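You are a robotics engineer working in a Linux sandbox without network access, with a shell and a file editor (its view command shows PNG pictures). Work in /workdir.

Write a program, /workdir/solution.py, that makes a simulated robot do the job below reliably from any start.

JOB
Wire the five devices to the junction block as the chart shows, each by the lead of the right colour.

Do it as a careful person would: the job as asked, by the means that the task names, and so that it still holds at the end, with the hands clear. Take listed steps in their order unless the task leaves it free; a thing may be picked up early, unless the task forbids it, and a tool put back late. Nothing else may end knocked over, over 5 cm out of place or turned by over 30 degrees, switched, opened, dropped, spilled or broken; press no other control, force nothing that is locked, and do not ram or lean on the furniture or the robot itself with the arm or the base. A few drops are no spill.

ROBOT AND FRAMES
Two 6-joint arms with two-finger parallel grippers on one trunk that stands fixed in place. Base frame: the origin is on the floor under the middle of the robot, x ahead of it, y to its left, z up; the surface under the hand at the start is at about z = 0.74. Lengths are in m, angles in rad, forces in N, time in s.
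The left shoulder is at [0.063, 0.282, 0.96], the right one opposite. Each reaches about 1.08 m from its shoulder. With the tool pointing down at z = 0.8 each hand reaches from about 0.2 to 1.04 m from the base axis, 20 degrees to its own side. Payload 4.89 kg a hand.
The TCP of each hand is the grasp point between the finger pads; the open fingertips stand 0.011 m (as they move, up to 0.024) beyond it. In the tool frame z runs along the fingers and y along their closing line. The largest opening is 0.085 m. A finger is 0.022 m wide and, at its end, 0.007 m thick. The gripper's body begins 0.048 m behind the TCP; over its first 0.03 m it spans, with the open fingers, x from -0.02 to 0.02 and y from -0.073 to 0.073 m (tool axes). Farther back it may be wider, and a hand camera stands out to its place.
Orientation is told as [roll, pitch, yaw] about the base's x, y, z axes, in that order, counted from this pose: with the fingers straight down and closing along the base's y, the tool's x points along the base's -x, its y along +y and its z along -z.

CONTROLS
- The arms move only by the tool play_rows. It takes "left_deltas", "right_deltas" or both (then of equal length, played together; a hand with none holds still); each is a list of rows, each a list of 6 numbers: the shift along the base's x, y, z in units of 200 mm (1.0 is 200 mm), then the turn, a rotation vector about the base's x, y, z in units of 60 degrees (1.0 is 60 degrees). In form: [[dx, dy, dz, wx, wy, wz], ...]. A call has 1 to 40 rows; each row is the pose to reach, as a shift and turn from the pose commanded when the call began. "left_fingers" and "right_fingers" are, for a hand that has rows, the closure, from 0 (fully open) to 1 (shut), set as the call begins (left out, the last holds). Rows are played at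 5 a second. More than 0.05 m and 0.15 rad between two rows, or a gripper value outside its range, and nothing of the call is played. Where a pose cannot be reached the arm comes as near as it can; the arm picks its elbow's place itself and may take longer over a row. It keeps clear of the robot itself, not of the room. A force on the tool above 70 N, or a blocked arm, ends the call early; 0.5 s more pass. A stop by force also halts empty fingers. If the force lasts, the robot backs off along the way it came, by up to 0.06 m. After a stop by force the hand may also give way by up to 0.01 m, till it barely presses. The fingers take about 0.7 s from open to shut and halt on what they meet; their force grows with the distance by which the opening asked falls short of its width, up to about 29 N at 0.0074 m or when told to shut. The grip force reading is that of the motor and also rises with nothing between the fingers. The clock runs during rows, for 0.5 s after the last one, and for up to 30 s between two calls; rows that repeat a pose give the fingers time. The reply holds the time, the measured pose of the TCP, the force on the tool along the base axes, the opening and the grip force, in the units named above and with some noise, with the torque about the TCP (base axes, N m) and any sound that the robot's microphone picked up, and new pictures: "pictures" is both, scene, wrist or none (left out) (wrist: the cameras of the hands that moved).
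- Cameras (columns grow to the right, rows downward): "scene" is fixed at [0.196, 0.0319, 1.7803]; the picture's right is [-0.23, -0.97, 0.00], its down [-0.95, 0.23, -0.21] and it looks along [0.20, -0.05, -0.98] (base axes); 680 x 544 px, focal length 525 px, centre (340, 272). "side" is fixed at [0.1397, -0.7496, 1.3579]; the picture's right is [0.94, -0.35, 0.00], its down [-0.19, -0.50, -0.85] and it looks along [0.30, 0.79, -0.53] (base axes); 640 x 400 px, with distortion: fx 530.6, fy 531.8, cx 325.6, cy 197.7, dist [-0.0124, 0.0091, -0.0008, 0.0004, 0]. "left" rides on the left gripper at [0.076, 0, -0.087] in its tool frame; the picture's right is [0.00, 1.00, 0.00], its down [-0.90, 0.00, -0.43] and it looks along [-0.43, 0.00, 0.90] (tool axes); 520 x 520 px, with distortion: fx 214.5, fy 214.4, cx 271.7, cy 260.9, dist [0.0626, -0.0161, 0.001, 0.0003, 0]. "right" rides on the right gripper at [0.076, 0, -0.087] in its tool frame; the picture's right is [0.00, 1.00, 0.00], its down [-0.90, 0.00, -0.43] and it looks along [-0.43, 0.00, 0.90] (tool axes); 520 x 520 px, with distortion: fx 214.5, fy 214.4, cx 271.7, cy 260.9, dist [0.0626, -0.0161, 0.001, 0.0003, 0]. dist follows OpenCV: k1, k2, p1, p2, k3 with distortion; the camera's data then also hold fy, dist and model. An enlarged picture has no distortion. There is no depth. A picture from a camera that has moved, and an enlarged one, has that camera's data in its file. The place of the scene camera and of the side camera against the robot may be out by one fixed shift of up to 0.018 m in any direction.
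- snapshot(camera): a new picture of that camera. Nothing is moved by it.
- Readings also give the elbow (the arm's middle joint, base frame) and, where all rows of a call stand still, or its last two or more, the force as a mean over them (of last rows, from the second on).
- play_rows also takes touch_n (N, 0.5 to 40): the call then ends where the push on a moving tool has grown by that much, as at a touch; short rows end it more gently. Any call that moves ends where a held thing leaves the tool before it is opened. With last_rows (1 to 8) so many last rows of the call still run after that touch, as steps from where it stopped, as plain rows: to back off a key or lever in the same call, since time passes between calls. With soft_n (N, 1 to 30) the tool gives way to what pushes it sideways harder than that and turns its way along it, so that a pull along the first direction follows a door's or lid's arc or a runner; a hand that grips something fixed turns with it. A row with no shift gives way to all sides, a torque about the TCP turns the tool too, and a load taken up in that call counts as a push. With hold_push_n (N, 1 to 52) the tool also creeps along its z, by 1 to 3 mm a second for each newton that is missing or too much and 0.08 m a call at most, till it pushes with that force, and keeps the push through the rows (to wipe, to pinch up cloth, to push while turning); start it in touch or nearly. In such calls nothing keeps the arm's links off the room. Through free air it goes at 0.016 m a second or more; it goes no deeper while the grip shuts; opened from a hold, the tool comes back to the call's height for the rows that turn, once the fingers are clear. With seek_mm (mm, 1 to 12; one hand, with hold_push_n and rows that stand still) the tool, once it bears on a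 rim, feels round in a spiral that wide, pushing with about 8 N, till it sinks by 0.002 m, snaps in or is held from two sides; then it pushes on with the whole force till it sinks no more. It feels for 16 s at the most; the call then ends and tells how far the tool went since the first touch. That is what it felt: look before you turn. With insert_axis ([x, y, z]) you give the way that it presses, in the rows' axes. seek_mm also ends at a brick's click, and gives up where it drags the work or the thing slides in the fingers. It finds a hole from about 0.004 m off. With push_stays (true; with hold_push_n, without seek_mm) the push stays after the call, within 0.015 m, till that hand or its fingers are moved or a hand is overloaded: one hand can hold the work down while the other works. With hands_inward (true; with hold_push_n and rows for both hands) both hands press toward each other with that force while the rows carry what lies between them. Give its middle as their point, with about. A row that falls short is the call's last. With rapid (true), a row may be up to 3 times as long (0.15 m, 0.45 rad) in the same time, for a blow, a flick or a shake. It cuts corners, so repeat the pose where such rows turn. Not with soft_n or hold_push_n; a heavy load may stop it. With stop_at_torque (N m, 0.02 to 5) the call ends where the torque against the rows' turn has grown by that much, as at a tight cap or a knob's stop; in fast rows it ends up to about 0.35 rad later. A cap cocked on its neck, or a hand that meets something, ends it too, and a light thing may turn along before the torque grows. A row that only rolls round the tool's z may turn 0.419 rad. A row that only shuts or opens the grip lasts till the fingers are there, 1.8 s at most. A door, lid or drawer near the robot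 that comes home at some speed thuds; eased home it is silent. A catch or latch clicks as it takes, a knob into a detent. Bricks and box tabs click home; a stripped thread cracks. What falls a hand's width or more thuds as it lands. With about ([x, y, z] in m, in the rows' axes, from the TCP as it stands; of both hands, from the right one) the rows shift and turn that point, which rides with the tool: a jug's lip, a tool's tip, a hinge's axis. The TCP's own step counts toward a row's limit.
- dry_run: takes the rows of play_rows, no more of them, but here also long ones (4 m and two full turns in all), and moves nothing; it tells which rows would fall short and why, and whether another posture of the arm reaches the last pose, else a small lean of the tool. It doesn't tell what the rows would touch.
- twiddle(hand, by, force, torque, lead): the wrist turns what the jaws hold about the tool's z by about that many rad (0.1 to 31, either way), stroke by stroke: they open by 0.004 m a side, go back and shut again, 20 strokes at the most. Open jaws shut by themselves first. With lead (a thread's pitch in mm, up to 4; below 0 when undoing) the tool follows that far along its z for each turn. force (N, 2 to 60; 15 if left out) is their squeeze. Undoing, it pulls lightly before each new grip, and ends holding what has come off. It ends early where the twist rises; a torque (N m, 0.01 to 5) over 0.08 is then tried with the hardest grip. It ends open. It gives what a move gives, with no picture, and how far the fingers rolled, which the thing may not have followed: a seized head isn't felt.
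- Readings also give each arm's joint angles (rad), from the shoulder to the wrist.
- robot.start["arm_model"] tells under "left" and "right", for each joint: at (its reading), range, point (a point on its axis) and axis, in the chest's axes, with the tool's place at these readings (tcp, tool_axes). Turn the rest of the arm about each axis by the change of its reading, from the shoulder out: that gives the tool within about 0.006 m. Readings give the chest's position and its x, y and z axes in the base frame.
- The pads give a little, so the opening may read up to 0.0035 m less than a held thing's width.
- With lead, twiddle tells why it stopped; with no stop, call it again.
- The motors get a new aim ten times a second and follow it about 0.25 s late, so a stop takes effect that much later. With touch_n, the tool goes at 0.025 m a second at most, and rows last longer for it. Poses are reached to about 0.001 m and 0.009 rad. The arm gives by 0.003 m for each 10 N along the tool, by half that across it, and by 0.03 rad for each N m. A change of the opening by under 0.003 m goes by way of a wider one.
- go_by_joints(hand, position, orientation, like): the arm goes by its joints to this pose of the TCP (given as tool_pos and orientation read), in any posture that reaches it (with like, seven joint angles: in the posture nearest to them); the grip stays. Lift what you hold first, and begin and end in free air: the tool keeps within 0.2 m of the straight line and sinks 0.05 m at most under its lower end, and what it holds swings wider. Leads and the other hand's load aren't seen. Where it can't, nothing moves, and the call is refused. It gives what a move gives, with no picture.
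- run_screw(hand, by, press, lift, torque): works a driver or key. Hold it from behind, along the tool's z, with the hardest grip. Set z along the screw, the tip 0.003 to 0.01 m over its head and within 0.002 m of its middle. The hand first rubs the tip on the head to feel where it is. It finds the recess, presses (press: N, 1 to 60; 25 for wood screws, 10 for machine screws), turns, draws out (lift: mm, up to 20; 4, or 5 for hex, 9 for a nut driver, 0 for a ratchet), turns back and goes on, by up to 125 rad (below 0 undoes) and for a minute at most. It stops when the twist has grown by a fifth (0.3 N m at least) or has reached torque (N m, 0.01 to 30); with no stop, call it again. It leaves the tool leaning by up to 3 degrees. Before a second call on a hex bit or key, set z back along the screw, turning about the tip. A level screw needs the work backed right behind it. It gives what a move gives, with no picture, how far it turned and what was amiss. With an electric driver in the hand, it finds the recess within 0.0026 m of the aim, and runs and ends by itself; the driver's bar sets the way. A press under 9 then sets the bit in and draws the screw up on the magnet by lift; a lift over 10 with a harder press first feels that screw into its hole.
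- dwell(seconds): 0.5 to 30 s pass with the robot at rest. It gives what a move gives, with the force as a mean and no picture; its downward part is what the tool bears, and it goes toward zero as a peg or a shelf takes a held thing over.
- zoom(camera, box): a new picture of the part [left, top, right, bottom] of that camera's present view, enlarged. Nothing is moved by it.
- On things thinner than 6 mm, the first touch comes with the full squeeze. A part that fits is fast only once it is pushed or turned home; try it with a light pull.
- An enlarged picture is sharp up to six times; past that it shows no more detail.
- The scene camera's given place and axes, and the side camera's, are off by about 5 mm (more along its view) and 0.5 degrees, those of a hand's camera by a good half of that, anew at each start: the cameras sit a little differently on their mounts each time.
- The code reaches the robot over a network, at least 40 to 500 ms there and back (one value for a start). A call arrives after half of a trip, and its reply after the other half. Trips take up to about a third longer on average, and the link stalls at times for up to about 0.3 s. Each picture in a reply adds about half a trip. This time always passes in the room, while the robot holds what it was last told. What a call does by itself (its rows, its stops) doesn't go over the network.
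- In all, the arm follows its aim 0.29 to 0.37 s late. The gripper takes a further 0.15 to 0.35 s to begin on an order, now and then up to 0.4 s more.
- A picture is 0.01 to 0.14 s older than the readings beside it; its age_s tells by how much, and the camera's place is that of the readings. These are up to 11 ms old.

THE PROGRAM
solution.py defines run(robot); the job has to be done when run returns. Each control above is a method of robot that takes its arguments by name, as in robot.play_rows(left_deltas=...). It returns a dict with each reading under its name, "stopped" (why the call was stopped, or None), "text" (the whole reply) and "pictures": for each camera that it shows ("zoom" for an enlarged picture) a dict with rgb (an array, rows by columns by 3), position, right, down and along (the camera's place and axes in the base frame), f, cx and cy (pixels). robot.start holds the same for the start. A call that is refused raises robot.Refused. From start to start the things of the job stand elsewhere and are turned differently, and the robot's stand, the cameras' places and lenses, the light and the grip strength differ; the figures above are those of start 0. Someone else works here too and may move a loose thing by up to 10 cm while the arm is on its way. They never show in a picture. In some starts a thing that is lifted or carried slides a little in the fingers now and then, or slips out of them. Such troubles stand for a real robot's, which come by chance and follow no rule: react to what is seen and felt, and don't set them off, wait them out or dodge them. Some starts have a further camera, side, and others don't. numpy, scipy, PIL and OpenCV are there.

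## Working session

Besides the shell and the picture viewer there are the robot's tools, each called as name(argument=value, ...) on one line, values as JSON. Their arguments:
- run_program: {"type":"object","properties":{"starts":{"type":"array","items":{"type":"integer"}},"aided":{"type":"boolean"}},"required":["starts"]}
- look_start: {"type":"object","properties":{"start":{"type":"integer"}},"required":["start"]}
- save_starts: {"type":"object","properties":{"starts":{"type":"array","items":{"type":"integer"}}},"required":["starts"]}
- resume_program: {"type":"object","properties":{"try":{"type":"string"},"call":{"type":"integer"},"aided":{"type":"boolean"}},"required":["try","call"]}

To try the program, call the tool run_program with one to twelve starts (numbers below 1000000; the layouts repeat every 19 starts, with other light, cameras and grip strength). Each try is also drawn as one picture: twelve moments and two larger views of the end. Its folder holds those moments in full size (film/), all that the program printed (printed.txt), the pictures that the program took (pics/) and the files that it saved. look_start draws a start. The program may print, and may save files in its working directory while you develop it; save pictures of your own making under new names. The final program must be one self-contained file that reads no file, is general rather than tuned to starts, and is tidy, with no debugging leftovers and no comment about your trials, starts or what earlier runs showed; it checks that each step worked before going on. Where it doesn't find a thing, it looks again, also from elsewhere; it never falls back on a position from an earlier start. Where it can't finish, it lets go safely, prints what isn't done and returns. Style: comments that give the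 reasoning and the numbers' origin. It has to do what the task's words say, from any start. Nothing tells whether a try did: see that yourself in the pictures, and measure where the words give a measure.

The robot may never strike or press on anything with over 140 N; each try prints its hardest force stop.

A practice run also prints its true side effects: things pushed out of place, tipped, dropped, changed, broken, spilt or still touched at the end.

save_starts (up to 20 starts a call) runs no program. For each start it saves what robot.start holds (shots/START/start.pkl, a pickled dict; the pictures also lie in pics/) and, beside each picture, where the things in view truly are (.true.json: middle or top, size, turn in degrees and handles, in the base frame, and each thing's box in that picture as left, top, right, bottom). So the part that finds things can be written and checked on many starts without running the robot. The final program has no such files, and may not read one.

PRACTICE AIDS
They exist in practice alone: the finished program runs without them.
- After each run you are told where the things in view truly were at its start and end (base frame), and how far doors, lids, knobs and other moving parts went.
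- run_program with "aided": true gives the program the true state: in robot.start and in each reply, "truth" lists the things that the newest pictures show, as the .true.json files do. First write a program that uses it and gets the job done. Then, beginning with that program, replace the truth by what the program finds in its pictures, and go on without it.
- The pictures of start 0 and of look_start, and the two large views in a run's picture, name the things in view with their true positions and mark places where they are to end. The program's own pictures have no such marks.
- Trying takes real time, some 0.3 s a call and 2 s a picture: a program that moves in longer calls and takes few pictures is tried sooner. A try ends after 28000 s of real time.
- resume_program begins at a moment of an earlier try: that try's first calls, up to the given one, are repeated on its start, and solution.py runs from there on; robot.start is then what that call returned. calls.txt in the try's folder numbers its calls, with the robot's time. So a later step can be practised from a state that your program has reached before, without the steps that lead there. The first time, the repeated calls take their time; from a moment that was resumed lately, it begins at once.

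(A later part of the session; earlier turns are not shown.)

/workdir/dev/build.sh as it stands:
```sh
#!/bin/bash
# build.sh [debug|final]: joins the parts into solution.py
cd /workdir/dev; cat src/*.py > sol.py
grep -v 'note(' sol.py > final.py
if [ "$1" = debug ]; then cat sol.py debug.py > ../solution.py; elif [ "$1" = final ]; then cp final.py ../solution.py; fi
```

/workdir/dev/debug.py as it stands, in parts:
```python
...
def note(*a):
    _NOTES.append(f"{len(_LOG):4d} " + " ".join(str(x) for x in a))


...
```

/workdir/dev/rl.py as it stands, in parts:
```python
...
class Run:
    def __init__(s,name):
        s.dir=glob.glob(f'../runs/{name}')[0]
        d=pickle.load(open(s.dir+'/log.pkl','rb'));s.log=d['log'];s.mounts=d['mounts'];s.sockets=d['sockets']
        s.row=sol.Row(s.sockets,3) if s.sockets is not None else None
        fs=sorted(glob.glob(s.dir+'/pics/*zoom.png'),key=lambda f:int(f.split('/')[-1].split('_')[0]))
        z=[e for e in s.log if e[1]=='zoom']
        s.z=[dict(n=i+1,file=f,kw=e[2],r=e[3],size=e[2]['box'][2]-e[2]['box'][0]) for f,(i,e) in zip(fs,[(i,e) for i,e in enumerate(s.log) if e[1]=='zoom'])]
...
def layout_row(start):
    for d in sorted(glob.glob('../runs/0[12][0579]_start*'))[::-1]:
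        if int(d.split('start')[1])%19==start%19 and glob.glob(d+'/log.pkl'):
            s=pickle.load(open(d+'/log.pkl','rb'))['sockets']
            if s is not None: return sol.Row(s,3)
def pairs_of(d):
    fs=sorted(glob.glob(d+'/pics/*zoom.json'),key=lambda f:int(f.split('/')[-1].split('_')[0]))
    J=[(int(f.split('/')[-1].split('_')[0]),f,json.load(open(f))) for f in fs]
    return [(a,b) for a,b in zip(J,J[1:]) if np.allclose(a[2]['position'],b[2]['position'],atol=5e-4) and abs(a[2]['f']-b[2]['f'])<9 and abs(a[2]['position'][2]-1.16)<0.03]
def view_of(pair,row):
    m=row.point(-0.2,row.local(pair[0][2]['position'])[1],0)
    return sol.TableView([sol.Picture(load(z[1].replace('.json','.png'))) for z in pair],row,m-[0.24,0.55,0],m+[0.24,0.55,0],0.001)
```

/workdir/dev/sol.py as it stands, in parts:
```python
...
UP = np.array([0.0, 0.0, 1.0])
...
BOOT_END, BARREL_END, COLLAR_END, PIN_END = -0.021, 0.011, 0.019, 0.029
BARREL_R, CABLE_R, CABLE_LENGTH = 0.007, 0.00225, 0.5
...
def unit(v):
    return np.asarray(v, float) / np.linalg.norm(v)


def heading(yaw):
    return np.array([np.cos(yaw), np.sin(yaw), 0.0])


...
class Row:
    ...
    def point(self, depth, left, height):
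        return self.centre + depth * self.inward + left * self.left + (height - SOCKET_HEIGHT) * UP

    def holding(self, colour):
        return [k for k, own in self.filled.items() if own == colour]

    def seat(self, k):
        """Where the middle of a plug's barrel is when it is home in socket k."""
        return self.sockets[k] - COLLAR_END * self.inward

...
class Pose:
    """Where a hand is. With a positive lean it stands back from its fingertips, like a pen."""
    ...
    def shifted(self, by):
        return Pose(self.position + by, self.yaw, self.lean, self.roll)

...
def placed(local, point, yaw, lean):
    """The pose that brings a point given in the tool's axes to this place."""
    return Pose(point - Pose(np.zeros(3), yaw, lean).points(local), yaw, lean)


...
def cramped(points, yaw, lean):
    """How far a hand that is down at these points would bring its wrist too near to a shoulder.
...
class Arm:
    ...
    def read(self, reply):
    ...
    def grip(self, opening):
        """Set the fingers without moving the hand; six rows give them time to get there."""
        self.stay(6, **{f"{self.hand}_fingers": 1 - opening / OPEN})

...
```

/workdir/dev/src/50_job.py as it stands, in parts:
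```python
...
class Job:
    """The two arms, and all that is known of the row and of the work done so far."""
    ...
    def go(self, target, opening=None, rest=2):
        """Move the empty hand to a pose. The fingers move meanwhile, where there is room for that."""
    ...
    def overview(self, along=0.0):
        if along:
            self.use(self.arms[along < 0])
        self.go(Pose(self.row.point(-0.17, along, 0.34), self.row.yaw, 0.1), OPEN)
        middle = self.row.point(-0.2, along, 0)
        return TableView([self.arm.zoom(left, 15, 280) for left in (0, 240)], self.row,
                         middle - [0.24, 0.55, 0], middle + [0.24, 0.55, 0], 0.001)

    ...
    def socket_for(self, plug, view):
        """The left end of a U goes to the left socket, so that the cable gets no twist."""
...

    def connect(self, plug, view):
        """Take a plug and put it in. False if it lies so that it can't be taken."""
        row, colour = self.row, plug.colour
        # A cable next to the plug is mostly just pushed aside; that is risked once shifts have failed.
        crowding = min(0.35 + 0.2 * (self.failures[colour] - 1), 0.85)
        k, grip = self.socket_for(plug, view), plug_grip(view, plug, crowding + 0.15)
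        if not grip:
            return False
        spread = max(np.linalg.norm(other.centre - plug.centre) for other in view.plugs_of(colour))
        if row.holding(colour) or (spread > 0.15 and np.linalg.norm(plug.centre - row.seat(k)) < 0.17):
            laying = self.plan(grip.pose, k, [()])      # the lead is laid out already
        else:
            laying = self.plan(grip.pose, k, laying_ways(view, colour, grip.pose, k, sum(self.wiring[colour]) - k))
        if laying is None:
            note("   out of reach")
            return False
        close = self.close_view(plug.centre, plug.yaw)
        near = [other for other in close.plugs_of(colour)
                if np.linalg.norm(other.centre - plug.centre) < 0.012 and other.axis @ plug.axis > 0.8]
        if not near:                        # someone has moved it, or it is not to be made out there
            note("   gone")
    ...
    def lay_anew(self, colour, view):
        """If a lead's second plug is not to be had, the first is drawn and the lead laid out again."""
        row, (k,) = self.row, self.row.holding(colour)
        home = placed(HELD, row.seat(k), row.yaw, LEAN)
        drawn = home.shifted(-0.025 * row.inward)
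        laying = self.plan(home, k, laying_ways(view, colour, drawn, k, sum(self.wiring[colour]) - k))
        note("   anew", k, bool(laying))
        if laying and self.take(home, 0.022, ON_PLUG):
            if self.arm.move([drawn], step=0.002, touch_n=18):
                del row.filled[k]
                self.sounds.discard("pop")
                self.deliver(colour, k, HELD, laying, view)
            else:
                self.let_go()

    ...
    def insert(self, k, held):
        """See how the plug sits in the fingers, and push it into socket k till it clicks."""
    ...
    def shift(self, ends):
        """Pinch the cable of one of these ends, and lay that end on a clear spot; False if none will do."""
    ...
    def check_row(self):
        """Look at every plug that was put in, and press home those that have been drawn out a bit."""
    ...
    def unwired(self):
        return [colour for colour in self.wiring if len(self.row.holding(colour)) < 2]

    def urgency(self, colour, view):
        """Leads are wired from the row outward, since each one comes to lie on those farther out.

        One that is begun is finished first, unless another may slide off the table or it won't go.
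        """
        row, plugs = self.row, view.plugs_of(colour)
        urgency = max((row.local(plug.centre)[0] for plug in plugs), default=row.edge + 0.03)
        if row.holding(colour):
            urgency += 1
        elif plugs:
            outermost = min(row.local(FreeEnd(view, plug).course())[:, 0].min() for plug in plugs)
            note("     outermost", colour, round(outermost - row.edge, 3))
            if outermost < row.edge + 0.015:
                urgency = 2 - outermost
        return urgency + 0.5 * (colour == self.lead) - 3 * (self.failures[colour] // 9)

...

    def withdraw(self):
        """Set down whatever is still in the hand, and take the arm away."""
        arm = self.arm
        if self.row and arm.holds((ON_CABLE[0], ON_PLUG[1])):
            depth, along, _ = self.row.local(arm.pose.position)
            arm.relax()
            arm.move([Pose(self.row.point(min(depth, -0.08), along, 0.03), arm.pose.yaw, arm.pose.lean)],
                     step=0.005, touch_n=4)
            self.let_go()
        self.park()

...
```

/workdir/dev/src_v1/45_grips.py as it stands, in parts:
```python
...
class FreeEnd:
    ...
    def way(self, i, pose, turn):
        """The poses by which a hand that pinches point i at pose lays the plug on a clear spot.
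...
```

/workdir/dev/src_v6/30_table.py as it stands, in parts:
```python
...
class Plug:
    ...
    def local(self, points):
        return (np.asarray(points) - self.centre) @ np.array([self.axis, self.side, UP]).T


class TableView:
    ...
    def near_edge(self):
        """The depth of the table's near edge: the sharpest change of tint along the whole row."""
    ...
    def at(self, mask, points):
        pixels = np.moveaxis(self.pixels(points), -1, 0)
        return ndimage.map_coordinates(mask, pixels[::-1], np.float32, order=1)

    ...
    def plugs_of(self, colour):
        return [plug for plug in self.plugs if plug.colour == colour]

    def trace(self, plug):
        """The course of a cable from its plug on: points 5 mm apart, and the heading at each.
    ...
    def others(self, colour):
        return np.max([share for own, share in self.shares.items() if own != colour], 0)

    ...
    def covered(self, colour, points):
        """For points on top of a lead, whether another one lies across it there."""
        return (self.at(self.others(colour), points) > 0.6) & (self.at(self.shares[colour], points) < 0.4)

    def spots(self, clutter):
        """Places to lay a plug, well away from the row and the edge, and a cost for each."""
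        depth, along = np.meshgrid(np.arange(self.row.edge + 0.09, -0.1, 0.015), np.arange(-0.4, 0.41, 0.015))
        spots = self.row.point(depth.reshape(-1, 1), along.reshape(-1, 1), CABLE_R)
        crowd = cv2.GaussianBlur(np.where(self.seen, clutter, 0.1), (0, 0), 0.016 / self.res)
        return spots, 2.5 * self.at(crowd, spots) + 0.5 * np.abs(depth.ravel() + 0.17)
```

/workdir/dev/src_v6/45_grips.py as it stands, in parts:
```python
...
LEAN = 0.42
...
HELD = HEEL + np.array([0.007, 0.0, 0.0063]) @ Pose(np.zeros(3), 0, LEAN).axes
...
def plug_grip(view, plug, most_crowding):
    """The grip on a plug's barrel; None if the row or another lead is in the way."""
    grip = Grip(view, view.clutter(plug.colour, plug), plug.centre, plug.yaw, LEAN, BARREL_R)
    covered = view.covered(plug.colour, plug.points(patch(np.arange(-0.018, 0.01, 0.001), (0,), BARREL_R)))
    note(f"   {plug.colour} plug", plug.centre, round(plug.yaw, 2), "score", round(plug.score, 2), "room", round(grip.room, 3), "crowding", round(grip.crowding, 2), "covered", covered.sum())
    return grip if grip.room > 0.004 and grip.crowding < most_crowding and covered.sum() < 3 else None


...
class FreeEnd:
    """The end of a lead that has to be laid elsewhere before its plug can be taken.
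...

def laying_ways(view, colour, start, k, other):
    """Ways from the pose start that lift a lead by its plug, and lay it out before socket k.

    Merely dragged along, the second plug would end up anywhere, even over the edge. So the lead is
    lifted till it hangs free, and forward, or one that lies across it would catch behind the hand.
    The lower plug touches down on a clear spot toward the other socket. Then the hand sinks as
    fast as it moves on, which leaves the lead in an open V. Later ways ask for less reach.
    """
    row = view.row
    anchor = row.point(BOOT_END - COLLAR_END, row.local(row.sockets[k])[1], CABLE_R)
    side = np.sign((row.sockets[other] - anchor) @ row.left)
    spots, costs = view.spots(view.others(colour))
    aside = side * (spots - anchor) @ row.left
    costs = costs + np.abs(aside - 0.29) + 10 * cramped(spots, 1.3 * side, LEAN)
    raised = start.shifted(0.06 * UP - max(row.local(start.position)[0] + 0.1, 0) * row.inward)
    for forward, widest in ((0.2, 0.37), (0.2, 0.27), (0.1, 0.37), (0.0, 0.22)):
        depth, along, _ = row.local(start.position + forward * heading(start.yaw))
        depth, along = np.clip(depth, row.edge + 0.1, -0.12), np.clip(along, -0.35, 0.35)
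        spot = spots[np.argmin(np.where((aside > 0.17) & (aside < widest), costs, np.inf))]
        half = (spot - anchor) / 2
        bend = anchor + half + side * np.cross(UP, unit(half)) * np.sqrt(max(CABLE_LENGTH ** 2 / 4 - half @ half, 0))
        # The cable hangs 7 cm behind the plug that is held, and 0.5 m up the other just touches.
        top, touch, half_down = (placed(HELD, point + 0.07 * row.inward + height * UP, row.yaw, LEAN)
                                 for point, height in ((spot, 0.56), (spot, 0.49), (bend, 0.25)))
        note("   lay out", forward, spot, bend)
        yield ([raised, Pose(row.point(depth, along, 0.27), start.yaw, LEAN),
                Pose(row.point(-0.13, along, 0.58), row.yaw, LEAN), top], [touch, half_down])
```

```bash
cd /workdir/dev; python3 - <<'EOF'
import re
def sub(f,a,b):
    s=open(f).read(); assert s.count(a)==1,(f,a,s.count(a)); open(f,'w').write(s.replace(a,b))
sub('src/30_table.py','''    def spots(self, clutter):''','''    def above(self, plugs):
        """The colours of the leads that lie across these plugs' halves of their own."""
        found = set()
        for plug in plugs:
            course = np.vstack([plug.centre + BARREL_R * UP, self.trace(plug)[0][:52]])
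            points = np.linspace(course[:-1], course[1:], 5, endpoint=False).reshape(-1, 3)
            hidden = points[self.covered(plug.colour, points)]      # 1 mm apart, so 4 to a crossing
            found |= {colour for colour, share in self.shares.items() if (self.at(share, hidden) > 0.6).sum() > 2}
        return found

    def spots(self, clutter):''')
sub('src/45_grips.py','''    """The grip on a plug's barrel; None if the row or another lead is in the way."""''','''    """The grip on a plug's barrel; None if the row or another lead is in the way."""''')
sub('src/45_grips.py','''    return grip if grip.room > 0.004 and grip.crowding < most_crowding and covered.sum() < 3 else None
''','''    crowding = max(grip.crowding, 1.5 * (covered.sum() > 2))    # a cable across it is worse than any beside it
    return grip if grip.room > 0.004 and crowding < most_crowding else None
''')
s=open('src/45_grips.py').read()
s=s[:s.index('def laying_ways')]+'''def laying_ways(view, colour, start, k, other, width):
    """Ways from the pose start that lift a lead by its plug, and lay it out before socket k.

    Merely dragged along, the second plug would end up anywhere, even over the edge. So the lead is
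    lifted till it hangs free, and forward, or one that lies across it would catch behind the hand.
    The lower plug touches down on a clear spot about width toward the other socket. It is on the
    move by then, so that it trails: toppled the other way it would loop the cable and spring off.
    Then the hand sinks as fast as it moves on, which leaves an open V. Later ways ask for less reach.
    """
    row = view.row
    anchor = row.point(BOOT_END - COLLAR_END, row.local(row.sockets[k])[1], CABLE_R)
    side = np.sign((row.sockets[other] - anchor) @ row.left)
    spots, costs = view.spots(view.others(colour))
    aside = side * (spots - anchor) @ row.left
    costs = costs + np.abs(aside - width) + 10 * cramped(spots, 1.3 * side, LEAN)
    raised = start.shifted(0.06 * UP - max(row.local(start.position)[0] + 0.1, 0) * row.inward)
    for forward, widest, run_up in ((0.2, 0.37, 0.12), (0.2, 0.27, 0.12), (0.1, 0.37, 0.08), (0.0, 0.22, 0.08)):
        depth, along, _ = row.local(start.position + forward * heading(start.yaw))
        depth, along = np.clip(depth, row.edge + 0.1, -0.12), np.clip(along, -0.35, 0.35)
        spot = spots[np.argmin(np.where((aside > 0.17) & (aside < widest), costs, np.inf))]
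        half = (spot - anchor) / 2
        bend = anchor + half + side * np.cross(UP, unit(half)) * np.sqrt(max(CABLE_LENGTH ** 2 / 4 - half @ half, 0))
        beyond, onward = spot + run_up * side * row.left, unit(bend - spot)
        # The cable hangs 7 cm behind the plug that is held, and 0.5 m up the other just touches.
        line = ((beyond, 0.58), (beyond, 0.535), (spot + 0.04 * onward, 0.485), (spot + 0.1 * onward, 0.44),
                (bend, 0.25))
        top, *down = (placed(HELD, point + 0.07 * row.inward + height * UP, row.yaw, LEAN) for point, height in line)
        note("   lay out", forward, spot, bend)
        yield ([raised, Pose(row.point(depth, along, 0.27), start.yaw, LEAN),
                Pose(row.point(-0.13, along, 0.58), row.yaw, LEAN), top], down)
'''
open('src/45_grips.py','w').write(s)
J='src/50_job.py'
sub(J,'''    def connect(self, plug, view):
        """Take a plug and put it in. False if it lies so that it can't be taken."""
        row, colour = self.row, plug.colour
        # A cable next to the plug is mostly just pushed aside; that is risked once shifts have failed.
        crowding = min(0.35 + 0.2 * (self.failures[colour] - 1), 0.85)
        k, grip''','''    def layings(self, colour, view, start, k):
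        """Ways to lay a lead out 0.29 m wide; after a failure that width is left to chance."""
        width = self.chance.uniform(0.19, 0.33) if self.failures[colour] > 1 else 0.29
        return laying_ways(view, colour, start, k, sum(self.wiring[colour]) - k, width)

    def connect(self, plug, view, crowding):
        """Take a plug and put it in. False if it lies so that it can't be taken."""
        row, colour = self.row, plug.colour
        k, grip''')
sub(J,'laying_ways(view, colour, grip.pose, k, sum(self.wiring[colour]) - k))','self.layings(colour, view, grip.pose, k))')
sub(J,'laying_ways(view, colour, drawn, k, sum(self.wiring[colour]) - k))','self.layings(colour, view, drawn, k))')
s=open(J).read()
a=s.index('    def urgency(');b=s.index('    def withdraw(')
s=s[:a]+'''    def loose(self):
        return {colour for colour in self.wiring if not self.row.holding(colour)}

    def margin(self, colour, view):
        """How far a loose lead is from the table's near edge; less than 0 if it hangs over."""
        depths = [self.row.local(FreeEnd(view, plug).course())[:, 0].min() for plug in view.plugs_of(colour)]
        return min(depths, default=0.0) - self.row.edge

    def urgency(self, colour, view):
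        """Leads are wired from the row outward, since each one comes to lie on those farther out.

        One that is begun is finished first, unless another may slide off the table or it won't go.
        """
        row = self.row
        urgency = max((row.local(plug.centre)[0] for plug in view.plugs_of(colour)), default=row.edge + 0.03)
        if row.holding(colour):
            urgency += 1
        else:
            margin = self.margin(colour, view)
            note("     outermost", colour, round(margin, 3))
            urgency = 2.3 - margin if margin < 0.015 else urgency
        return urgency + 0.5 * (colour == self.lead) - 3 * (self.failures[colour] // 9)

    def next_lead(self, view):
        """The most urgent lead; but a loose one on top of it goes first, or it would be carried off.

        Of two that are woven together the outer one goes first: the other has more room to be dragged.
        """
        colour = max(self.unwired(), key=lambda colour: self.urgency(colour, view))
        if self.row.holding(colour) or self.margin(colour, view) < 0:
            return colour
        for _ in range(2):                  # a pile may be three deep
            for other in sorted(view.above(view.plugs_of(colour)) & self.loose()):
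                woven = colour in view.above(view.plugs_of(other))
                note("   pile", other, "on", colour, "woven", woven)
                if self.failures[other] < 4 and not (woven and self.margin(other, view) > self.margin(colour, view)):
                    colour = other
                    break
        return colour

    def work_on(self, colour, view):
        """One step with this lead: put a plug in, or else lay it so that it can be taken."""
        row, failures = self.row, self.failures[colour]
        if not view.plugs_of(colour):
            sides = (self.overview(along) for along in (0.3 * self.arm.side, -0.3 * self.arm.side))
            view = next((side for side in sides if side.plugs_of(colour)), view)
        # An end that is on top has the least cable to be drawn from under others. Else the nearer is taken.
        plugs = sorted(view.plugs_of(colour), key=lambda plug: (
            len(view.above([plug]) & self.loose()), np.linalg.norm(plug.centre - row.seat(self.socket_for(plug, view)))))
        if row.holding(colour) and failures % 5 == 0:
            plugs = []                      # four rounds have not helped
        # A cable next to the plug is mostly just pushed aside; that is risked once shifts have failed.
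        crowding = min(0.15 + 0.2 * failures, 0.85)
        if (any(self.connect(plug, view, crowding) for plug in plugs)
                or self.shift([FreeEnd(view, plug) for plug in plugs])):
            return
        if row.holding(colour):
            self.lay_anew(colour, view)
        else:                               # nothing is left but to take it with what lies on it
            any(self.connect(plug, view, np.inf) for plug in plugs)

    def wire(self):
        """Ten rounds would do if every plug lay free; the rest are for shifting leads and for slips."""
        self.row.edge = self.overview().near_edge()
        note("edge", self.row.edge)
        for _ in range(50):
            view = self.overview()
            self.lead = self.next_lead(view)
            self.failures[self.lead] += 1
            note("ROUND", _, self.lead, self.failures[self.lead], "clock", self.arm.robot.clock)
            if self.failures[self.lead] > 18:
                break
            self.work_on(self.lead, view)
            if "pop" in self.sounds or not self.unwired():
                self.check_row()
            if not self.unwired():
                return
        self.check_row()

'''+s[b:]
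open(J,'w').write(s)
EOF
./build.sh; python3 lint.py; python3 - <<'EOF'
import os;os.chdir('/workdir/dev')
import sys;sys.path.insert(0,'.')
from rl import *
import time
for st in range(88,100):
    r=f'021_start{st}'
    row=layout_row(st);pair=pairs_of('../runs/'+r)[0];v=view_of(pair,row);row.edge=v.near_edge();v=view_of(pair,row)
    j=sol.Job.__new__(sol.Job);j.row=row;j.failures=dict.fromkeys(sol.TINTS,0);j.lead=None
    j.wiring={c:sorted((dv,row.ports[p-1])) for dv,c,p in zip(row.devices,("yellow","blue","red","green","white"),(2,5,7,3,6))}
    N=[];sol.note=lambda *a:N.append(' '.join(str(x) for x in a).strip().replace('outermost ',''))
    t=time.time();c=j.next_lead(v);print(st,st%19,c,round(time.time()-t,1),N)
EOF
```

```text
unused run
undefined []
long 1462 121
1525 lines
88 12 green 1.7 ['yellow 0.237', 'blue 0.063', 'red 0.019', 'green -0.031', 'white 0.032']
89 13 red 1.7 ['yellow 0.25', 'blue 0.105', 'red -0.067', 'green 0.117', 'white 0.204']
90 14 white 2.5 ['yellow 0.188', 'blue 0.117', 'red 0.111', 'green 0.018', 'white 0.25']
91 15 red 1.6 ['yellow 0.237', 'blue 0.106', 'red -0.046', 'green 0.079', 'white 0.165']
92 16 yellow 3.5 ['yellow 0.165', 'blue 0.106', 'red 0.052', 'green 0.18', 'white 0.207', 'pile green on yellow woven True', 'pile green on yellow woven True']
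93 17 yellow 2.6 ['yellow 0.266', 'blue 0.169', 'red 0.061', 'green 0.147', 'white 0.236']
94 18 red 3.0 ['yellow 0.149', 'blue 0.107', 'red 0.042', 'green 0.054', 'white 0.191', 'pile red on yellow woven False']
95 0 yellow 2.6 ['yellow 0.25', 'blue 0.214', 'red 0.034', 'green 0.071', 'white 0.129']
96 1 yellow 2.7 ['yellow 0.276', 'blue 0.1', 'red 0.035', 'green 0.13', 'white 0.092']
97 2 red 2.6 ['yellow 0.125', 'blue 0.123', 'red 0.01', 'green 0.024', 'white 0.241']
98 3 yellow 2.4 ['yellow 0.181', 'blue 0.088', 'red 0.041', 'green 0.11', 'white 0.203']
99 4 red 1.5 ['yellow 0.203', 'blue -0.048', 'red -0.066', 'green 0.104', 'white 0.219']
```

```bash
cd /workdir/dev; python3 - <<'EOF'
def sub(f,a,b):
    s=open(f).read(); assert s.count(a)==1,(f,a,s.count(a)); open(f,'w').write(s.replace(a,b))
sub('src/50_job.py','''        plugs = sorted(view.plugs_of(colour), key=lambda plug: (
            len(view.above([plug]) & self.loose()), np.linalg.norm(plug.centre - row.seat(self.socket_for(plug, view)))))
''','''        plugs = sorted(view.plugs_of(colour), key=lambda plug: len(view.above([plug]) & self.loose())
                       + np.linalg.norm(plug.centre - row.seat(self.socket_for(plug, view))))
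''')
EOF
./build.sh debug; python3 lint.py; cat >> ../solution.py <<'EOF'

import os
if os.getcwd().endswith("start126"):
    _next = Job.next_lead
    Job.next_lead = lambda self, view: "red" if len(self.row.holding("red")) < 2 and self.failures["red"] < 5 else _next(self, view)
EOF
```

```text
unused run
undefined []
1525 lines
```

run_program(starts=[107,126,114,115,117,100,103,105,109,111,112,113], aided=true)

```text
start 107: the program ran to its end; ended at 1140 s after 376 calls; force stops 0; side effects: none; picture: runs/026_start107/film.png
truly, at the start (base frame, m): yellow lead middle [0.558, 0.266, 0.743]; yellow plug middle [0.501, 0.131, 0.747], turned 113.0 degrees; yellow plug middle [0.543, 0.12, 0.747], turned 27.0 degrees; blue lead middle [0.37, -0.167, 0.743]; blue plug middle [0.383, -0.024, 0.747], turned 8.0 degrees; blue plug middle [0.426, -0.032, 0.747], turned 83.0 degrees; red lead middle [0.309, 0.257, 0.744]; red plug middle [0.291, 0.112, 0.747], turned 5.0 degrees; red plug middle [0.333, 0.113, 0.747], turned 5.0 degrees; green lead middle [0.338, 0.295, 0.745]; green plug middle [0.414, 0.17, 0.747], turned 37.0 degrees; green plug middle [0.444, 0.197, 0.747], turned 43.0 degrees; white lead middle [0.375, -0.232, 0.745]; white plug middle [0.445, -0.104, 0.747], turned 152.0 degrees; white plug middle [0.467, -0.122, 0.747], turned 142.0 degrees; wiring chart middle [0.828, 0.097, 0.873], turned -91.0 degrees
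truly, at the end (base frame, m): yellow lead middle [0.472, 0.217, 0.755]; yellow plug middle [0.595, 0.073, 0.779], turned -113.0 degrees; yellow plug middle [0.595, 0.36, 0.78], turned 90.0 degrees; blue lead middle [0.474, 0.118, 0.758]; blue plug middle [0.595, 0.27, 0.78], turned 36.0 degrees; blue plug middle [0.595, -0.026, 0.78], turned 67.0 degrees; red lead middle [0.474, 0.051, 0.758]; red plug middle [0.595, 0.18, 0.78], turned 90.0 degrees; red plug middle [0.595, -0.092, 0.78], turned 92.0 degrees; green lead middle [0.469, -0.086, 0.755]; green plug middle [0.595, -0.21, 0.78], turned -99.0 degrees; green plug middle [0.595, 0.039, 0.78], turned 95.0 degrees; white lead middle [0.466, -0.185, 0.758]; white plug middle [0.595, -0.06, 0.78], turned -63.0 degrees; white plug middle [0.595, -0.31, 0.78], turned 98.0 degrees
All five devices are wired as the chart shows.

start 126: the program ran to its end; ended at 1772 s after 635 calls; force stops 1, the hardest at 70 N; side effects: none; picture: runs/026_start126/film.png
truly, at the start (base frame, m): yellow lead middle [0.558, 0.266, 0.743]; yellow plug middle [0.501, 0.131, 0.747], turned 113.0 degrees; yellow plug middle [0.543, 0.12, 0.747], turned 27.0 degrees; blue lead middle [0.37, -0.167, 0.743]; blue plug middle [0.383, -0.024, 0.747], turned 8.0 degrees; blue plug middle [0.426, -0.032, 0.747], turned 83.0 degrees; red lead middle [0.309, 0.257, 0.744]; red plug middle [0.291, 0.112, 0.747], turned 5.0 degrees; red plug middle [0.333, 0.113, 0.747], turned 5.0 degrees; green lead middle [0.338, 0.295, 0.745]; green plug middle [0.414, 0.17, 0.747], turned 37.0 degrees; green plug middle [0.444, 0.197, 0.747], turned 43.0 degrees; white lead middle [0.375, -0.232, 0.745]; white plug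 middle [0.445, -0.104, 0.747], turned 152.0 degrees; white plug middle [0.467, -0.122, 0.747], turned 142.0 degrees; wiring chart middle [0.828, 0.097, 0.873], turned -91.0 degrees
truly, at the end (base frame, m): yellow lead middle [0.471, 0.218, 0.758]; yellow plug middle [0.595, 0.073, 0.78], turned -95.0 degrees; yellow plug middle [0.595, 0.36, 0.779], turned 100.0 degrees; blue lead middle [0.473, 0.119, 0.761]; blue plug middle [0.595, 0.27, 0.78], turned -92.0 degrees; blue plug middle [0.595, -0.026, 0.78], turned -45.0 degrees; red lead middle [0.469, 0.053, 0.757]; red plug middle [0.595, -0.092, 0.78], turned 96.0 degrees; red plug middle [0.595, 0.18, 0.78], turned 94.0 degrees; green lead middle [0.466, -0.081, 0.759]; green plug middle [0.595, 0.039, 0.78], turned -86.0 degrees; green plug middle [0.595, -0.21, 0.78], turned 83.0 degrees; white lead middle [0.467, -0.186, 0.755]; white plug middle [0.594, -0.06, 0.779], turned 18.0 degrees; white plug middle [0.595, -0.31, 0.78], turned -91.0 degrees
All five devices are wired as the chart shows.

start 114: the program ran to its end; ended at 924 s after 321 calls; force stops 0; side effects: none; picture: runs/026_start114/film.png
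truly, at the start (base frame, m): yellow lead middle [0.569, 0.233, 0.743]; yellow plug middle [0.511, 0.107, 0.747], turned 101.0 degrees; yellow plug middle [0.549, 0.085, 0.747], turned 1.0 degrees; blue lead middle [0.504, -0.249, 0.745]; blue plug middle [0.489, -0.105, 0.747], turned -8.0 degrees; blue plug middle [0.536, -0.112, 0.747], turned -126.0 degrees; red lead middle [0.332, 0.068, 0.743]; red plug middle [0.297, -0.074, 0.747], turned 99.0 degrees; red plug middle [0.341, -0.078, 0.747], turned 136.0 degrees; green lead middle [0.425, 0.148, 0.743]; green plug middle [0.332, 0.036, 0.747], turned -66.0 degrees; green plug middle [0.369, 0.014, 0.747], turned 23.0 degrees; white lead middle [0.431, -0.213, 0.743]; white plug middle [0.392, -0.071, 0.747], turned 172.0 degrees; white plug middle [0.422, -0.072, 0.747], turned 76.0 degrees; wiring chart middle [0.838, 0.008, 0.873], turned -90.0 degrees
truly, at the end (base frame, m): yellow lead middle [0.472, 0.159, 0.756]; yellow plug middle [0.595, 0.023, 0.78], turned 96.0 degrees; yellow plug middle [0.595, 0.31, 0.78], turned -104.0 degrees; blue lead middle [0.475, 0.072, 0.759]; blue plug middle [0.595, -0.076, 0.78], turned 100.0 degrees; blue plug middle [0.595, 0.22, 0.78], turned 93.0 degrees; red lead middle [0.469, -0.005, 0.759]; red plug middle [0.595, -0.142, 0.78], turned -81.0 degrees; red plug middle [0.595, 0.13, 0.78], turned 84.0 degrees; green lead middle [0.466, -0.133, 0.756]; green plug middle [0.595, -0.26, 0.78], turned -94.0 degrees; green plug middle [0.595, -0.011, 0.78], turned 112.0 degrees; white lead middle [0.466, -0.237, 0.757]; white plug middle [0.595, -0.11, 0.78], turned 149.0 degrees; white plug middle [0.595, -0.36, 0.78], turned 43.0 degrees
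All five devices are wired as the chart shows.

start 115: the program ran to its end; ended at 950 s after 350 calls; force stops 0; side effects: none; picture: runs/026_start115/film.png
truly, at the start (base frame, m): yellow lead middle [0.513, 0.248, 0.743]; yellow plug middle [0.49, 0.103, 0.747], turned 127.0 degrees; yellow plug middle [0.534, 0.103, 0.747], turned 41.0 degrees; blue lead middle [0.383, -0.292, 0.745]; blue plug middle [0.313, -0.157, 0.748], turned -56.0 degrees; blue plug middle [0.373, -0.151, 0.748], turned -114.0 degrees; red lead middle [0.281, 0.188, 0.743]; red plug middle [0.247, 0.042, 0.747], turned 68.0 degrees; red plug middle [0.298, 0.047, 0.747], turned 35.0 degrees; green lead middle [0.359, 0.265, 0.745]; green plug middle [0.343, 0.119, 0.747], turned -171.0 degrees; green plug middle [0.389, 0.131, 0.748], turned -10.0 degrees; white lead middle [0.387, -0.205, 0.743]; white plug middle [0.46, -0.078, 0.747], turned 96.0 degrees; white plug middle [0.494, -0.107, 0.747], turned 19.0 degrees; wiring chart middle [0.785, -0.106, 0.873], turned -92.0 degrees
truly, at the end (base frame, m): yellow lead middle [0.422, 0.214, 0.757]; yellow plug middle [0.545, 0.073, 0.78], turned 94.0 degrees; yellow plug middle [0.545, 0.36, 0.78], turned 92.0 degrees; blue lead middle [0.424, 0.118, 0.759]; blue plug middle [0.545, 0.27, 0.78], turned 78.0 degrees; blue plug middle [0.545, -0.026, 0.78], turned -88.0 degrees; red lead middle [0.418, 0.045, 0.759]; red plug middle [0.545, -0.092, 0.78], turned -86.0 degrees; red plug middle [0.545, 0.18, 0.78], turned 98.0 degrees; green lead middle [0.417, -0.074, 0.758]; green plug middle [0.545, 0.039, 0.78], turned -86.0 degrees; green plug middle [0.545, -0.21, 0.78], turned -84.0 degrees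; white lead middle [0.417, -0.184, 0.755]; white plug middle [0.545, -0.06, 0.78], turned 84.0 degrees; white plug middle [0.545, -0.31, 0.78], turned -80.0 degrees
All five devices are wired as the chart shows.

start 117: the program ran to its end; ended at 960 s after 343 calls; force stops 0; side effects: none; picture: runs/026_start117/film.png
truly, at the start (base frame, m): yellow lead middle [0.435, 0.133, 0.743]; yellow plug middle [0.433, -0.013, 0.747], turned 130.0 degrees; yellow plug middle [0.477, -0.007, 0.747], turned 54.0 degrees; blue lead middle [0.341, -0.169, 0.743]; blue plug middle [0.303, -0.029, 0.747], turned 29.0 degrees; blue plug middle [0.347, -0.024, 0.747], turned 59.0 degrees; red lead middle [0.296, 0.289, 0.744]; red plug middle [0.266, 0.138, 0.747], turned 79.0 degrees; red plug middle [0.312, 0.156, 0.748], turned -163.0 degrees; green lead middle [0.36, 0.223, 0.744]; green plug middle [0.367, 0.084, 0.747], turned 27.0 degrees; green plug middle [0.386, 0.078, 0.747], turned 6.0 degrees; white lead middle [0.488, -0.285, 0.743]; white plug middle [0.42, -0.156, 0.747], turned 159.0 degrees; white plug middle [0.461, -0.141, 0.747], turned 51.0 degrees; wiring chart middle [0.765, 0.039, 0.873], turned -93.0 degrees
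truly, at the end (base frame, m): yellow lead middle [0.422, 0.213, 0.755]; yellow plug middle [0.545, 0.072, 0.78], turned 93.0 degrees; yellow plug middle [0.545, 0.36, 0.78], turned 91.0 degrees; blue lead middle [0.425, 0.121, 0.757]; blue plug middle [0.545, 0.27, 0.78], turned 71.0 degrees; blue plug middle [0.545, -0.026, 0.78], turned 85.0 degrees; red lead middle [0.419, 0.045, 0.755]; red plug middle [0.545, -0.092, 0.78], turned 94.0 degrees; red plug middle [0.545, 0.18, 0.78], turned 99.0 degrees; green lead middle [0.415, -0.084, 0.758]; green plug middle [0.544, -0.21, 0.78], turned -81.0 degrees; green plug middle [0.545, 0.039, 0.78], turned 35.0 degrees; white lead middle [0.416, -0.187, 0.757]; white plug middle [0.545, -0.06, 0.78], turned -102.0 degrees; white plug middle [0.545, -0.31, 0.78], turned 75.0 degrees
All five devices are wired as the chart shows.

start 100: the program ran to its end; ended at 837 s after 312 calls; force stops 0; side effects: none; picture: runs/026_start100/film.png
truly, at the start (base frame, m): yellow lead middle [0.421, 0.139, 0.743]; yellow plug middle [0.388, -0.003, 0.747], turned 147.0 degrees; yellow plug middle [0.433, -0.006, 0.747], turned 28.0 degrees; blue lead middle [0.411, -0.282, 0.745]; blue plug middle [0.324, -0.161, 0.747], turned -153.0 degrees; blue plug middle [0.367, -0.147, 0.747], turned -159.0 degrees; red lead middle [0.315, 0.296, 0.743]; red plug middle [0.257, 0.16, 0.747], turned 55.0 degrees; red plug middle [0.289, 0.155, 0.747], turned 137.0 degrees; green lead middle [0.404, 0.206, 0.748]; green plug middle [0.452, 0.07, 0.747], turned -156.0 degrees; green plug middle [0.499, 0.099, 0.747], turned -134.0 degrees; white lead middle [0.5, -0.29, 0.744]; white plug middle [0.492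, -0.147, 0.747], turned 162.0 degrees; white plug middle [0.535, -0.147, 0.747], turned 165.0 degrees; wiring chart middle [0.783, -0.036, 0.873], turned -81.0 degrees
truly, at the end (base frame, m): yellow lead middle [0.422, 0.22, 0.756]; yellow plug middle [0.545, 0.073, 0.78], turned -93.0 degrees; yellow plug middle [0.544, 0.36, 0.779], turned 113.0 degrees; blue lead middle [0.425, 0.105, 0.755]; blue plug middle [0.544, 0.269, 0.78], turned 90.0 degrees; blue plug middle [0.545, -0.026, 0.78], turned -84.0 degrees; red lead middle [0.418, 0.046, 0.759]; red plug middle [0.545, -0.092, 0.78], turned -87.0 degrees; red plug middle [0.545, 0.18, 0.78], turned -91.0 degrees; green lead middle [0.416, -0.083, 0.762]; green plug middle [0.545, 0.04, 0.78], turned -89.0 degrees; green plug middle [0.545, -0.21, 0.78], turned 70.0 degrees; white lead middle [0.417, -0.184, 0.755]; white plug middle [0.545, -0.059, 0.78], turned 61.0 degrees; white plug middle [0.545, -0.31, 0.78], turned -84.0 degrees
All five devices are wired as the chart shows.

start 103: the program ran to its end; ended at 1096 s after 383 calls; force stops 0; side effects: none; picture: runs/026_start103/film.png
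truly, at the start (base frame, m): yellow lead middle [0.41, 0.121, 0.746]; yellow plug middle [0.436, -0.02, 0.747], turned 163.0 degrees; yellow plug middle [0.478, -0.006, 0.747], turned 37.0 degrees; blue lead middle [0.309, -0.249, 0.743]; blue plug middle [0.291, -0.104, 0.747], turned 20.0 degrees; blue plug middle [0.335, -0.105, 0.747], turned 50.0 degrees; red lead middle [0.313, 0.121, 0.743]; red plug middle [0.286, -0.004, 0.747], turned 61.0 degrees; red plug middle [0.324, -0.026, 0.747], turned 120.0 degrees; green lead middle [0.422, 0.282, 0.743]; green plug middle [0.334, 0.165, 0.747], turned 57.0 degrees; green plug middle [0.373, 0.144, 0.747], turned 25.0 degrees; white lead middle [0.516, -0.257, 0.743]; white plug middle [0.449, -0.139, 0.747], turned -166.0 degrees; white plug middle [0.483, -0.112, 0.747], turned 57.0 degrees; wiring chart middle [0.758, 0.031, 0.873], turned -89.0 degrees
truly, at the end (base frame, m): yellow lead middle [0.419, 0.206, 0.758]; yellow plug middle [0.545, 0.072, 0.78], turned -93.0 degrees; yellow plug middle [0.544, 0.359, 0.78], turned -95.0 degrees; blue lead middle [0.424, 0.121, 0.759]; blue plug middle [0.545, 0.27, 0.78], turned -85.0 degrees; blue plug middle [0.545, -0.026, 0.78], turned 89.0 degrees; red lead middle [0.422, 0.031, 0.758]; red plug middle [0.545, -0.092, 0.78], turned -91.0 degrees; red plug middle [0.545, 0.18, 0.78], turned -86.0 degrees; green lead middle [0.416, -0.083, 0.756]; green plug middle [0.545, -0.21, 0.78], turned -91.0 degrees; green plug middle [0.545, 0.039, 0.78], turned -92.0 degrees; white lead middle [0.418, -0.172, 0.756]; white plug middle [0.545, -0.06, 0.78], turned 84.0 degrees; white plug middle [0.545, -0.31, 0.78], turned 75.0 degrees
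All five devices are wired as the chart shows.

start 105: the program ran to its end; ended at 986 s after 305 calls; force stops 0; side effects: none; picture: runs/026_start105/film.png
truly, at the start (base frame, m): yellow lead middle [0.591, 0.346, 0.743]; yellow plug middle [0.56, 0.204, 0.747], turned 123.0 degrees; yellow plug middle [0.604, 0.201, 0.747], turned 37.0 degrees; blue lead middle [0.469, -0.058, 0.744]; blue plug middle [0.383, 0.058, 0.747], turned 31.0 degrees; blue plug middle [0.422, 0.081, 0.747], turned 33.0 degrees; red lead middle [0.38, 0.294, 0.743]; red plug middle [0.365, 0.149, 0.747], turned 110.0 degrees; red plug middle [0.408, 0.151, 0.747], turned 141.0 degrees; green lead middle [0.48, 0.231, 0.743]; green plug middle [0.515, 0.089, 0.747], turned 143.0 degrees; green plug middle [0.556, 0.106, 0.747], turned 69.0 degrees; white lead middle [0.525, -0.139, 0.744]; white plug middle [0.57, 0.002, 0.747], turned 149.0 degrees; white plug middle [0.612, -0.024, 0.747], turned 152.0 degrees; wiring chart middle [0.885, 0.145, 0.873], turned -93.0 degrees
truly, at the end (base frame, m): yellow lead middle [0.522, 0.318, 0.756]; yellow plug middle [0.645, 0.173, 0.78], turned 127.0 degrees; yellow plug middle [0.645, 0.46, 0.78], turned -153.0 degrees; blue lead middle [0.525, 0.223, 0.754]; blue plug middle [0.645, 0.37, 0.78], turned 83.0 degrees; blue plug middle [0.645, 0.074, 0.78], turned -90.0 degrees; red lead middle [0.519, 0.144, 0.758]; red plug middle [0.645, 0.008, 0.78], turned -93.0 degrees; red plug middle [0.645, 0.28, 0.78], turned 55.0 degrees; green lead middle [0.516, 0.016, 0.757]; green plug middle [0.645, -0.11, 0.78], turned -101.0 degrees; green plug middle [0.645, 0.14, 0.78], turned -17.0 degrees; white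 lead middle [0.517, -0.085, 0.755]; white plug middle [0.645, 0.04, 0.78], turned 87.0 degrees; white plug middle [0.645, -0.21, 0.78], turned 86.0 degrees
All five devices are wired as the chart shows.

start 109: the program ran to its end; ended at 1122 s after 363 calls; force stops 0; side effects: none; picture: runs/026_start109/film.png
truly, at the start (base frame, m): yellow lead middle [0.43, 0.168, 0.743]; yellow plug middle [0.424, 0.02, 0.747], turned 153.0 degrees; yellow plug middle [0.463, 0.039, 0.747], turned 63.0 degrees; blue lead middle [0.402, -0.205, 0.743]; blue plug middle [0.33, -0.079, 0.747], turned 43.0 degrees; blue plug middle [0.371, -0.063, 0.747], turned 73.0 degrees; red lead middle [0.38, 0.165, 0.746]; red plug middle [0.326, 0.033, 0.747], turned 100.0 degrees; red plug middle [0.368, 0.02, 0.747], turned 118.0 degrees; green lead middle [0.309, 0.295, 0.743]; green plug middle [0.363, 0.159, 0.747], turned 167.0 degrees; green plug middle [0.401, 0.182, 0.747], turned 116.0 degrees; white lead middle [0.523, -0.207, 0.743]; white plug middle [0.465, -0.084, 0.747], turned -170.0 degrees; white plug middle [0.501, -0.06, 0.747], turned 55.0 degrees; wiring chart middle [0.767, -0.09, 0.873], turned -87.0 degrees
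truly, at the end (base frame, m): yellow lead middle [0.424, 0.228, 0.757]; yellow plug middle [0.545, 0.073, 0.78], turned -96.0 degrees; yellow plug middle [0.545, 0.36, 0.78], turned 94.0 degrees; blue lead middle [0.423, 0.12, 0.759]; blue plug middle [0.545, 0.27, 0.78], turned -87.0 degrees; blue plug middle [0.545, -0.027, 0.78], turned -94.0 degrees; red lead middle [0.418, 0.048, 0.754]; red plug middle [0.545, -0.092, 0.78], turned -92.0 degrees; red plug middle [0.545, 0.18, 0.78], turned -178.0 degrees; green lead middle [0.415, -0.082, 0.759]; green plug middle [0.545, -0.21, 0.78], turned -92.0 degrees; green plug middle [0.545, 0.04, 0.78], turned 81.0 degrees; white lead middle [0.418, -0.171, 0.757]; white plug middle [0.544, -0.06, 0.78], turned -3.0 degrees; white plug middle [0.545, -0.31, 0.78], turned 84.0 degrees
All five devices are wired as the chart shows.

start 111: the program ran to its end; ended at 976 s after 338 calls; force stops 0; side effects: none; picture: runs/026_start111/film.png
truly, at the start (base frame, m): yellow lead middle [0.484, 0.28, 0.743]; yellow plug middle [0.528, 0.148, 0.748], turned -36.0 degrees; yellow plug middle [0.545, 0.144, 0.747], turned 43.0 degrees; blue lead middle [0.451, -0.169, 0.743]; blue plug middle [0.367, -0.05, 0.747], turned 48.0 degrees; blue plug middle [0.407, -0.03, 0.747], turned 78.0 degrees; red lead middle [0.37, 0.27, 0.743]; red plug middle [0.313, 0.135, 0.747], turned 62.0 degrees; red plug middle [0.355, 0.124, 0.747], turned 89.0 degrees; green lead middle [0.477, 0.201, 0.745]; green plug middle [0.441, 0.058, 0.747], turned 166.0 degrees; green plug middle [0.486, 0.058, 0.747], turned 159.0 degrees; white lead middle [0.544, -0.308, 0.744]; white plug middle [0.466, -0.184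, 0.748], turned -115.0 degrees; white plug middle [0.508, -0.167, 0.747], turned 73.0 degrees
truly, at the end (base frame, m): yellow lead middle [0.472, 0.215, 0.756]; yellow plug middle [0.595, 0.073, 0.78], turned 95.0 degrees; yellow plug middle [0.595, 0.36, 0.78], turned 95.0 degrees; blue lead middle [0.477, 0.115, 0.759]; blue plug middle [0.595, 0.27, 0.78], turned -87.0 degrees; blue plug middle [0.595, -0.027, 0.78], turned -80.0 degrees; red lead middle [0.469, 0.045, 0.76]; red plug middle [0.595, -0.092, 0.78], turned -92.0 degrees; red plug middle [0.595, 0.18, 0.78], turned 92.0 degrees; green lead middle [0.466, -0.084, 0.757]; green plug middle [0.594, -0.21, 0.779], turned 111.0 degrees; green plug middle [0.595, 0.039, 0.779], turned -175.0 degrees; white lead middle [0.466, -0.184, 0.757]; white plug middle [0.595, -0.06, 0.78], turned 68.0 degrees; white plug middle [0.595, -0.31, 0.78], turned -18.0 degrees
All five devices are wired as the chart shows.

start 112: the program ran to its end; ended at 1007 s after 360 calls; force stops 0; side effects: none; picture: runs/026_start112/film.png
truly, at the start (base frame, m): yellow lead middle [0.531, 0.29, 0.743]; yellow plug middle [0.48, 0.159, 0.747], turned 109.0 degrees; yellow plug middle [0.521, 0.142, 0.747], turned 7.0 degrees; blue lead middle [0.443, -0.215, 0.743]; blue plug middle [0.441, -0.104, 0.747], turned 55.0 degrees; blue plug middle [0.477, -0.079, 0.747], turned 77.0 degrees; red lead middle [0.382, 0.105, 0.743]; red plug middle [0.274, 0.006, 0.747], turned 94.0 degrees; red plug middle [0.308, -0.021, 0.747], turned 116.0 degrees; green lead middle [0.414, 0.14, 0.745]; green plug middle [0.362, 0.003, 0.747], turned -179.0 degrees; green plug middle [0.406, -0.005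, 0.747], turned 163.0 degrees; white lead middle [0.505, -0.391, 0.743]; white plug middle [0.451, -0.256, 0.747], turned 170.0 degrees; white plug middle [0.494, -0.246, 0.747], turned 49.0 degrees; wiring chart middle [0.774, -0.095, 0.873], turned -85.0 degrees
truly, at the end (base frame, m): yellow lead middle [0.422, 0.158, 0.756]; yellow plug middle [0.545, 0.023, 0.78], turned 120.0 degrees; yellow plug middle [0.544, 0.309, 0.78], turned 100.0 degrees; blue lead middle [0.433, 0.093, 0.757]; blue plug middle [0.544, 0.22, 0.78], turned -114.0 degrees; blue plug middle [0.544, -0.075, 0.78], turned -92.0 degrees; red lead middle [0.419, -0.008, 0.758]; red plug middle [0.545, -0.142, 0.78], turned -91.0 degrees; red plug middle [0.545, 0.13, 0.78], turned -73.0 degrees; green lead middle [0.416, -0.135, 0.757]; green plug middle [0.545, -0.26, 0.78], turned -77.0 degrees; green plug middle [0.545, -0.01, 0.78], turned 89.0 degrees; white lead middle [0.417, -0.242, 0.754]; white plug middle [0.545, -0.109, 0.78], turned -89.0 degrees; white plug middle [0.544, -0.359, 0.779], turned 33.0 degrees
All five devices are wired as the chart shows.

start 113: the program ran to its end; ended at 962 s after 310 calls; force stops 0; side effects: none; picture: runs/026_start113/film.png
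truly, at the start (base frame, m): yellow lead middle [0.428, 0.247, 0.743]; yellow plug middle [0.47, 0.107, 0.747], turned 147.0 degrees; yellow plug middle [0.509, 0.126, 0.747], turned 69.0 degrees; blue lead middle [0.412, -0.146, 0.743]; blue plug middle [0.447, -0.049, 0.747], turned 41.0 degrees; blue plug middle [0.489, -0.034, 0.747], turned 62.0 degrees; red lead middle [0.333, 0.217, 0.745]; red plug middle [0.255, 0.091, 0.747], turned 152.0 degrees; red plug middle [0.327, 0.069, 0.747], turned 180.0 degrees; green lead middle [0.307, 0.065, 0.743]; green plug middle [0.268, -0.076, 0.747], turned 129.0 degrees; green plug middle [0.312, -0.08, 0.747], turned 45.0 degrees; white lead middle [0.453, -0.327, 0.743]; white plug middle [0.405, -0.189, 0.747], turned 168.0 degrees; white plug middle [0.447, -0.181, 0.747], turned 44.0 degrees; wiring chart middle [0.806, -0.049, 0.873], turned -89.0 degrees
truly, at the end (base frame, m): yellow lead middle [0.421, 0.166, 0.758]; yellow plug middle [0.545, 0.023, 0.78], turned -90.0 degrees; yellow plug middle [0.545, 0.31, 0.78], turned 94.0 degrees; blue lead middle [0.43, 0.087, 0.759]; blue plug middle [0.545, 0.22, 0.78], turned -88.0 degrees; blue plug middle [0.545, -0.076, 0.78], turned -97.0 degrees; red lead middle [0.42, -0.009, 0.754]; red plug middle [0.545, -0.142, 0.78], turned -93.0 degrees; red plug middle [0.545, 0.13, 0.78], turned 127.0 degrees; green lead middle [0.416, -0.131, 0.758]; green plug middle [0.545, -0.26, 0.78], turned -93.0 degrees; green plug middle [0.545, -0.011, 0.78], turned 99.0 degrees; white lead middle [0.416, -0.235, 0.756]; white plug middle [0.545, -0.11, 0.78], turned -1.0 degrees; white plug middle [0.545, -0.36, 0.78], turned -81.0 degrees
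All five devices are wired as the chart shows.
```

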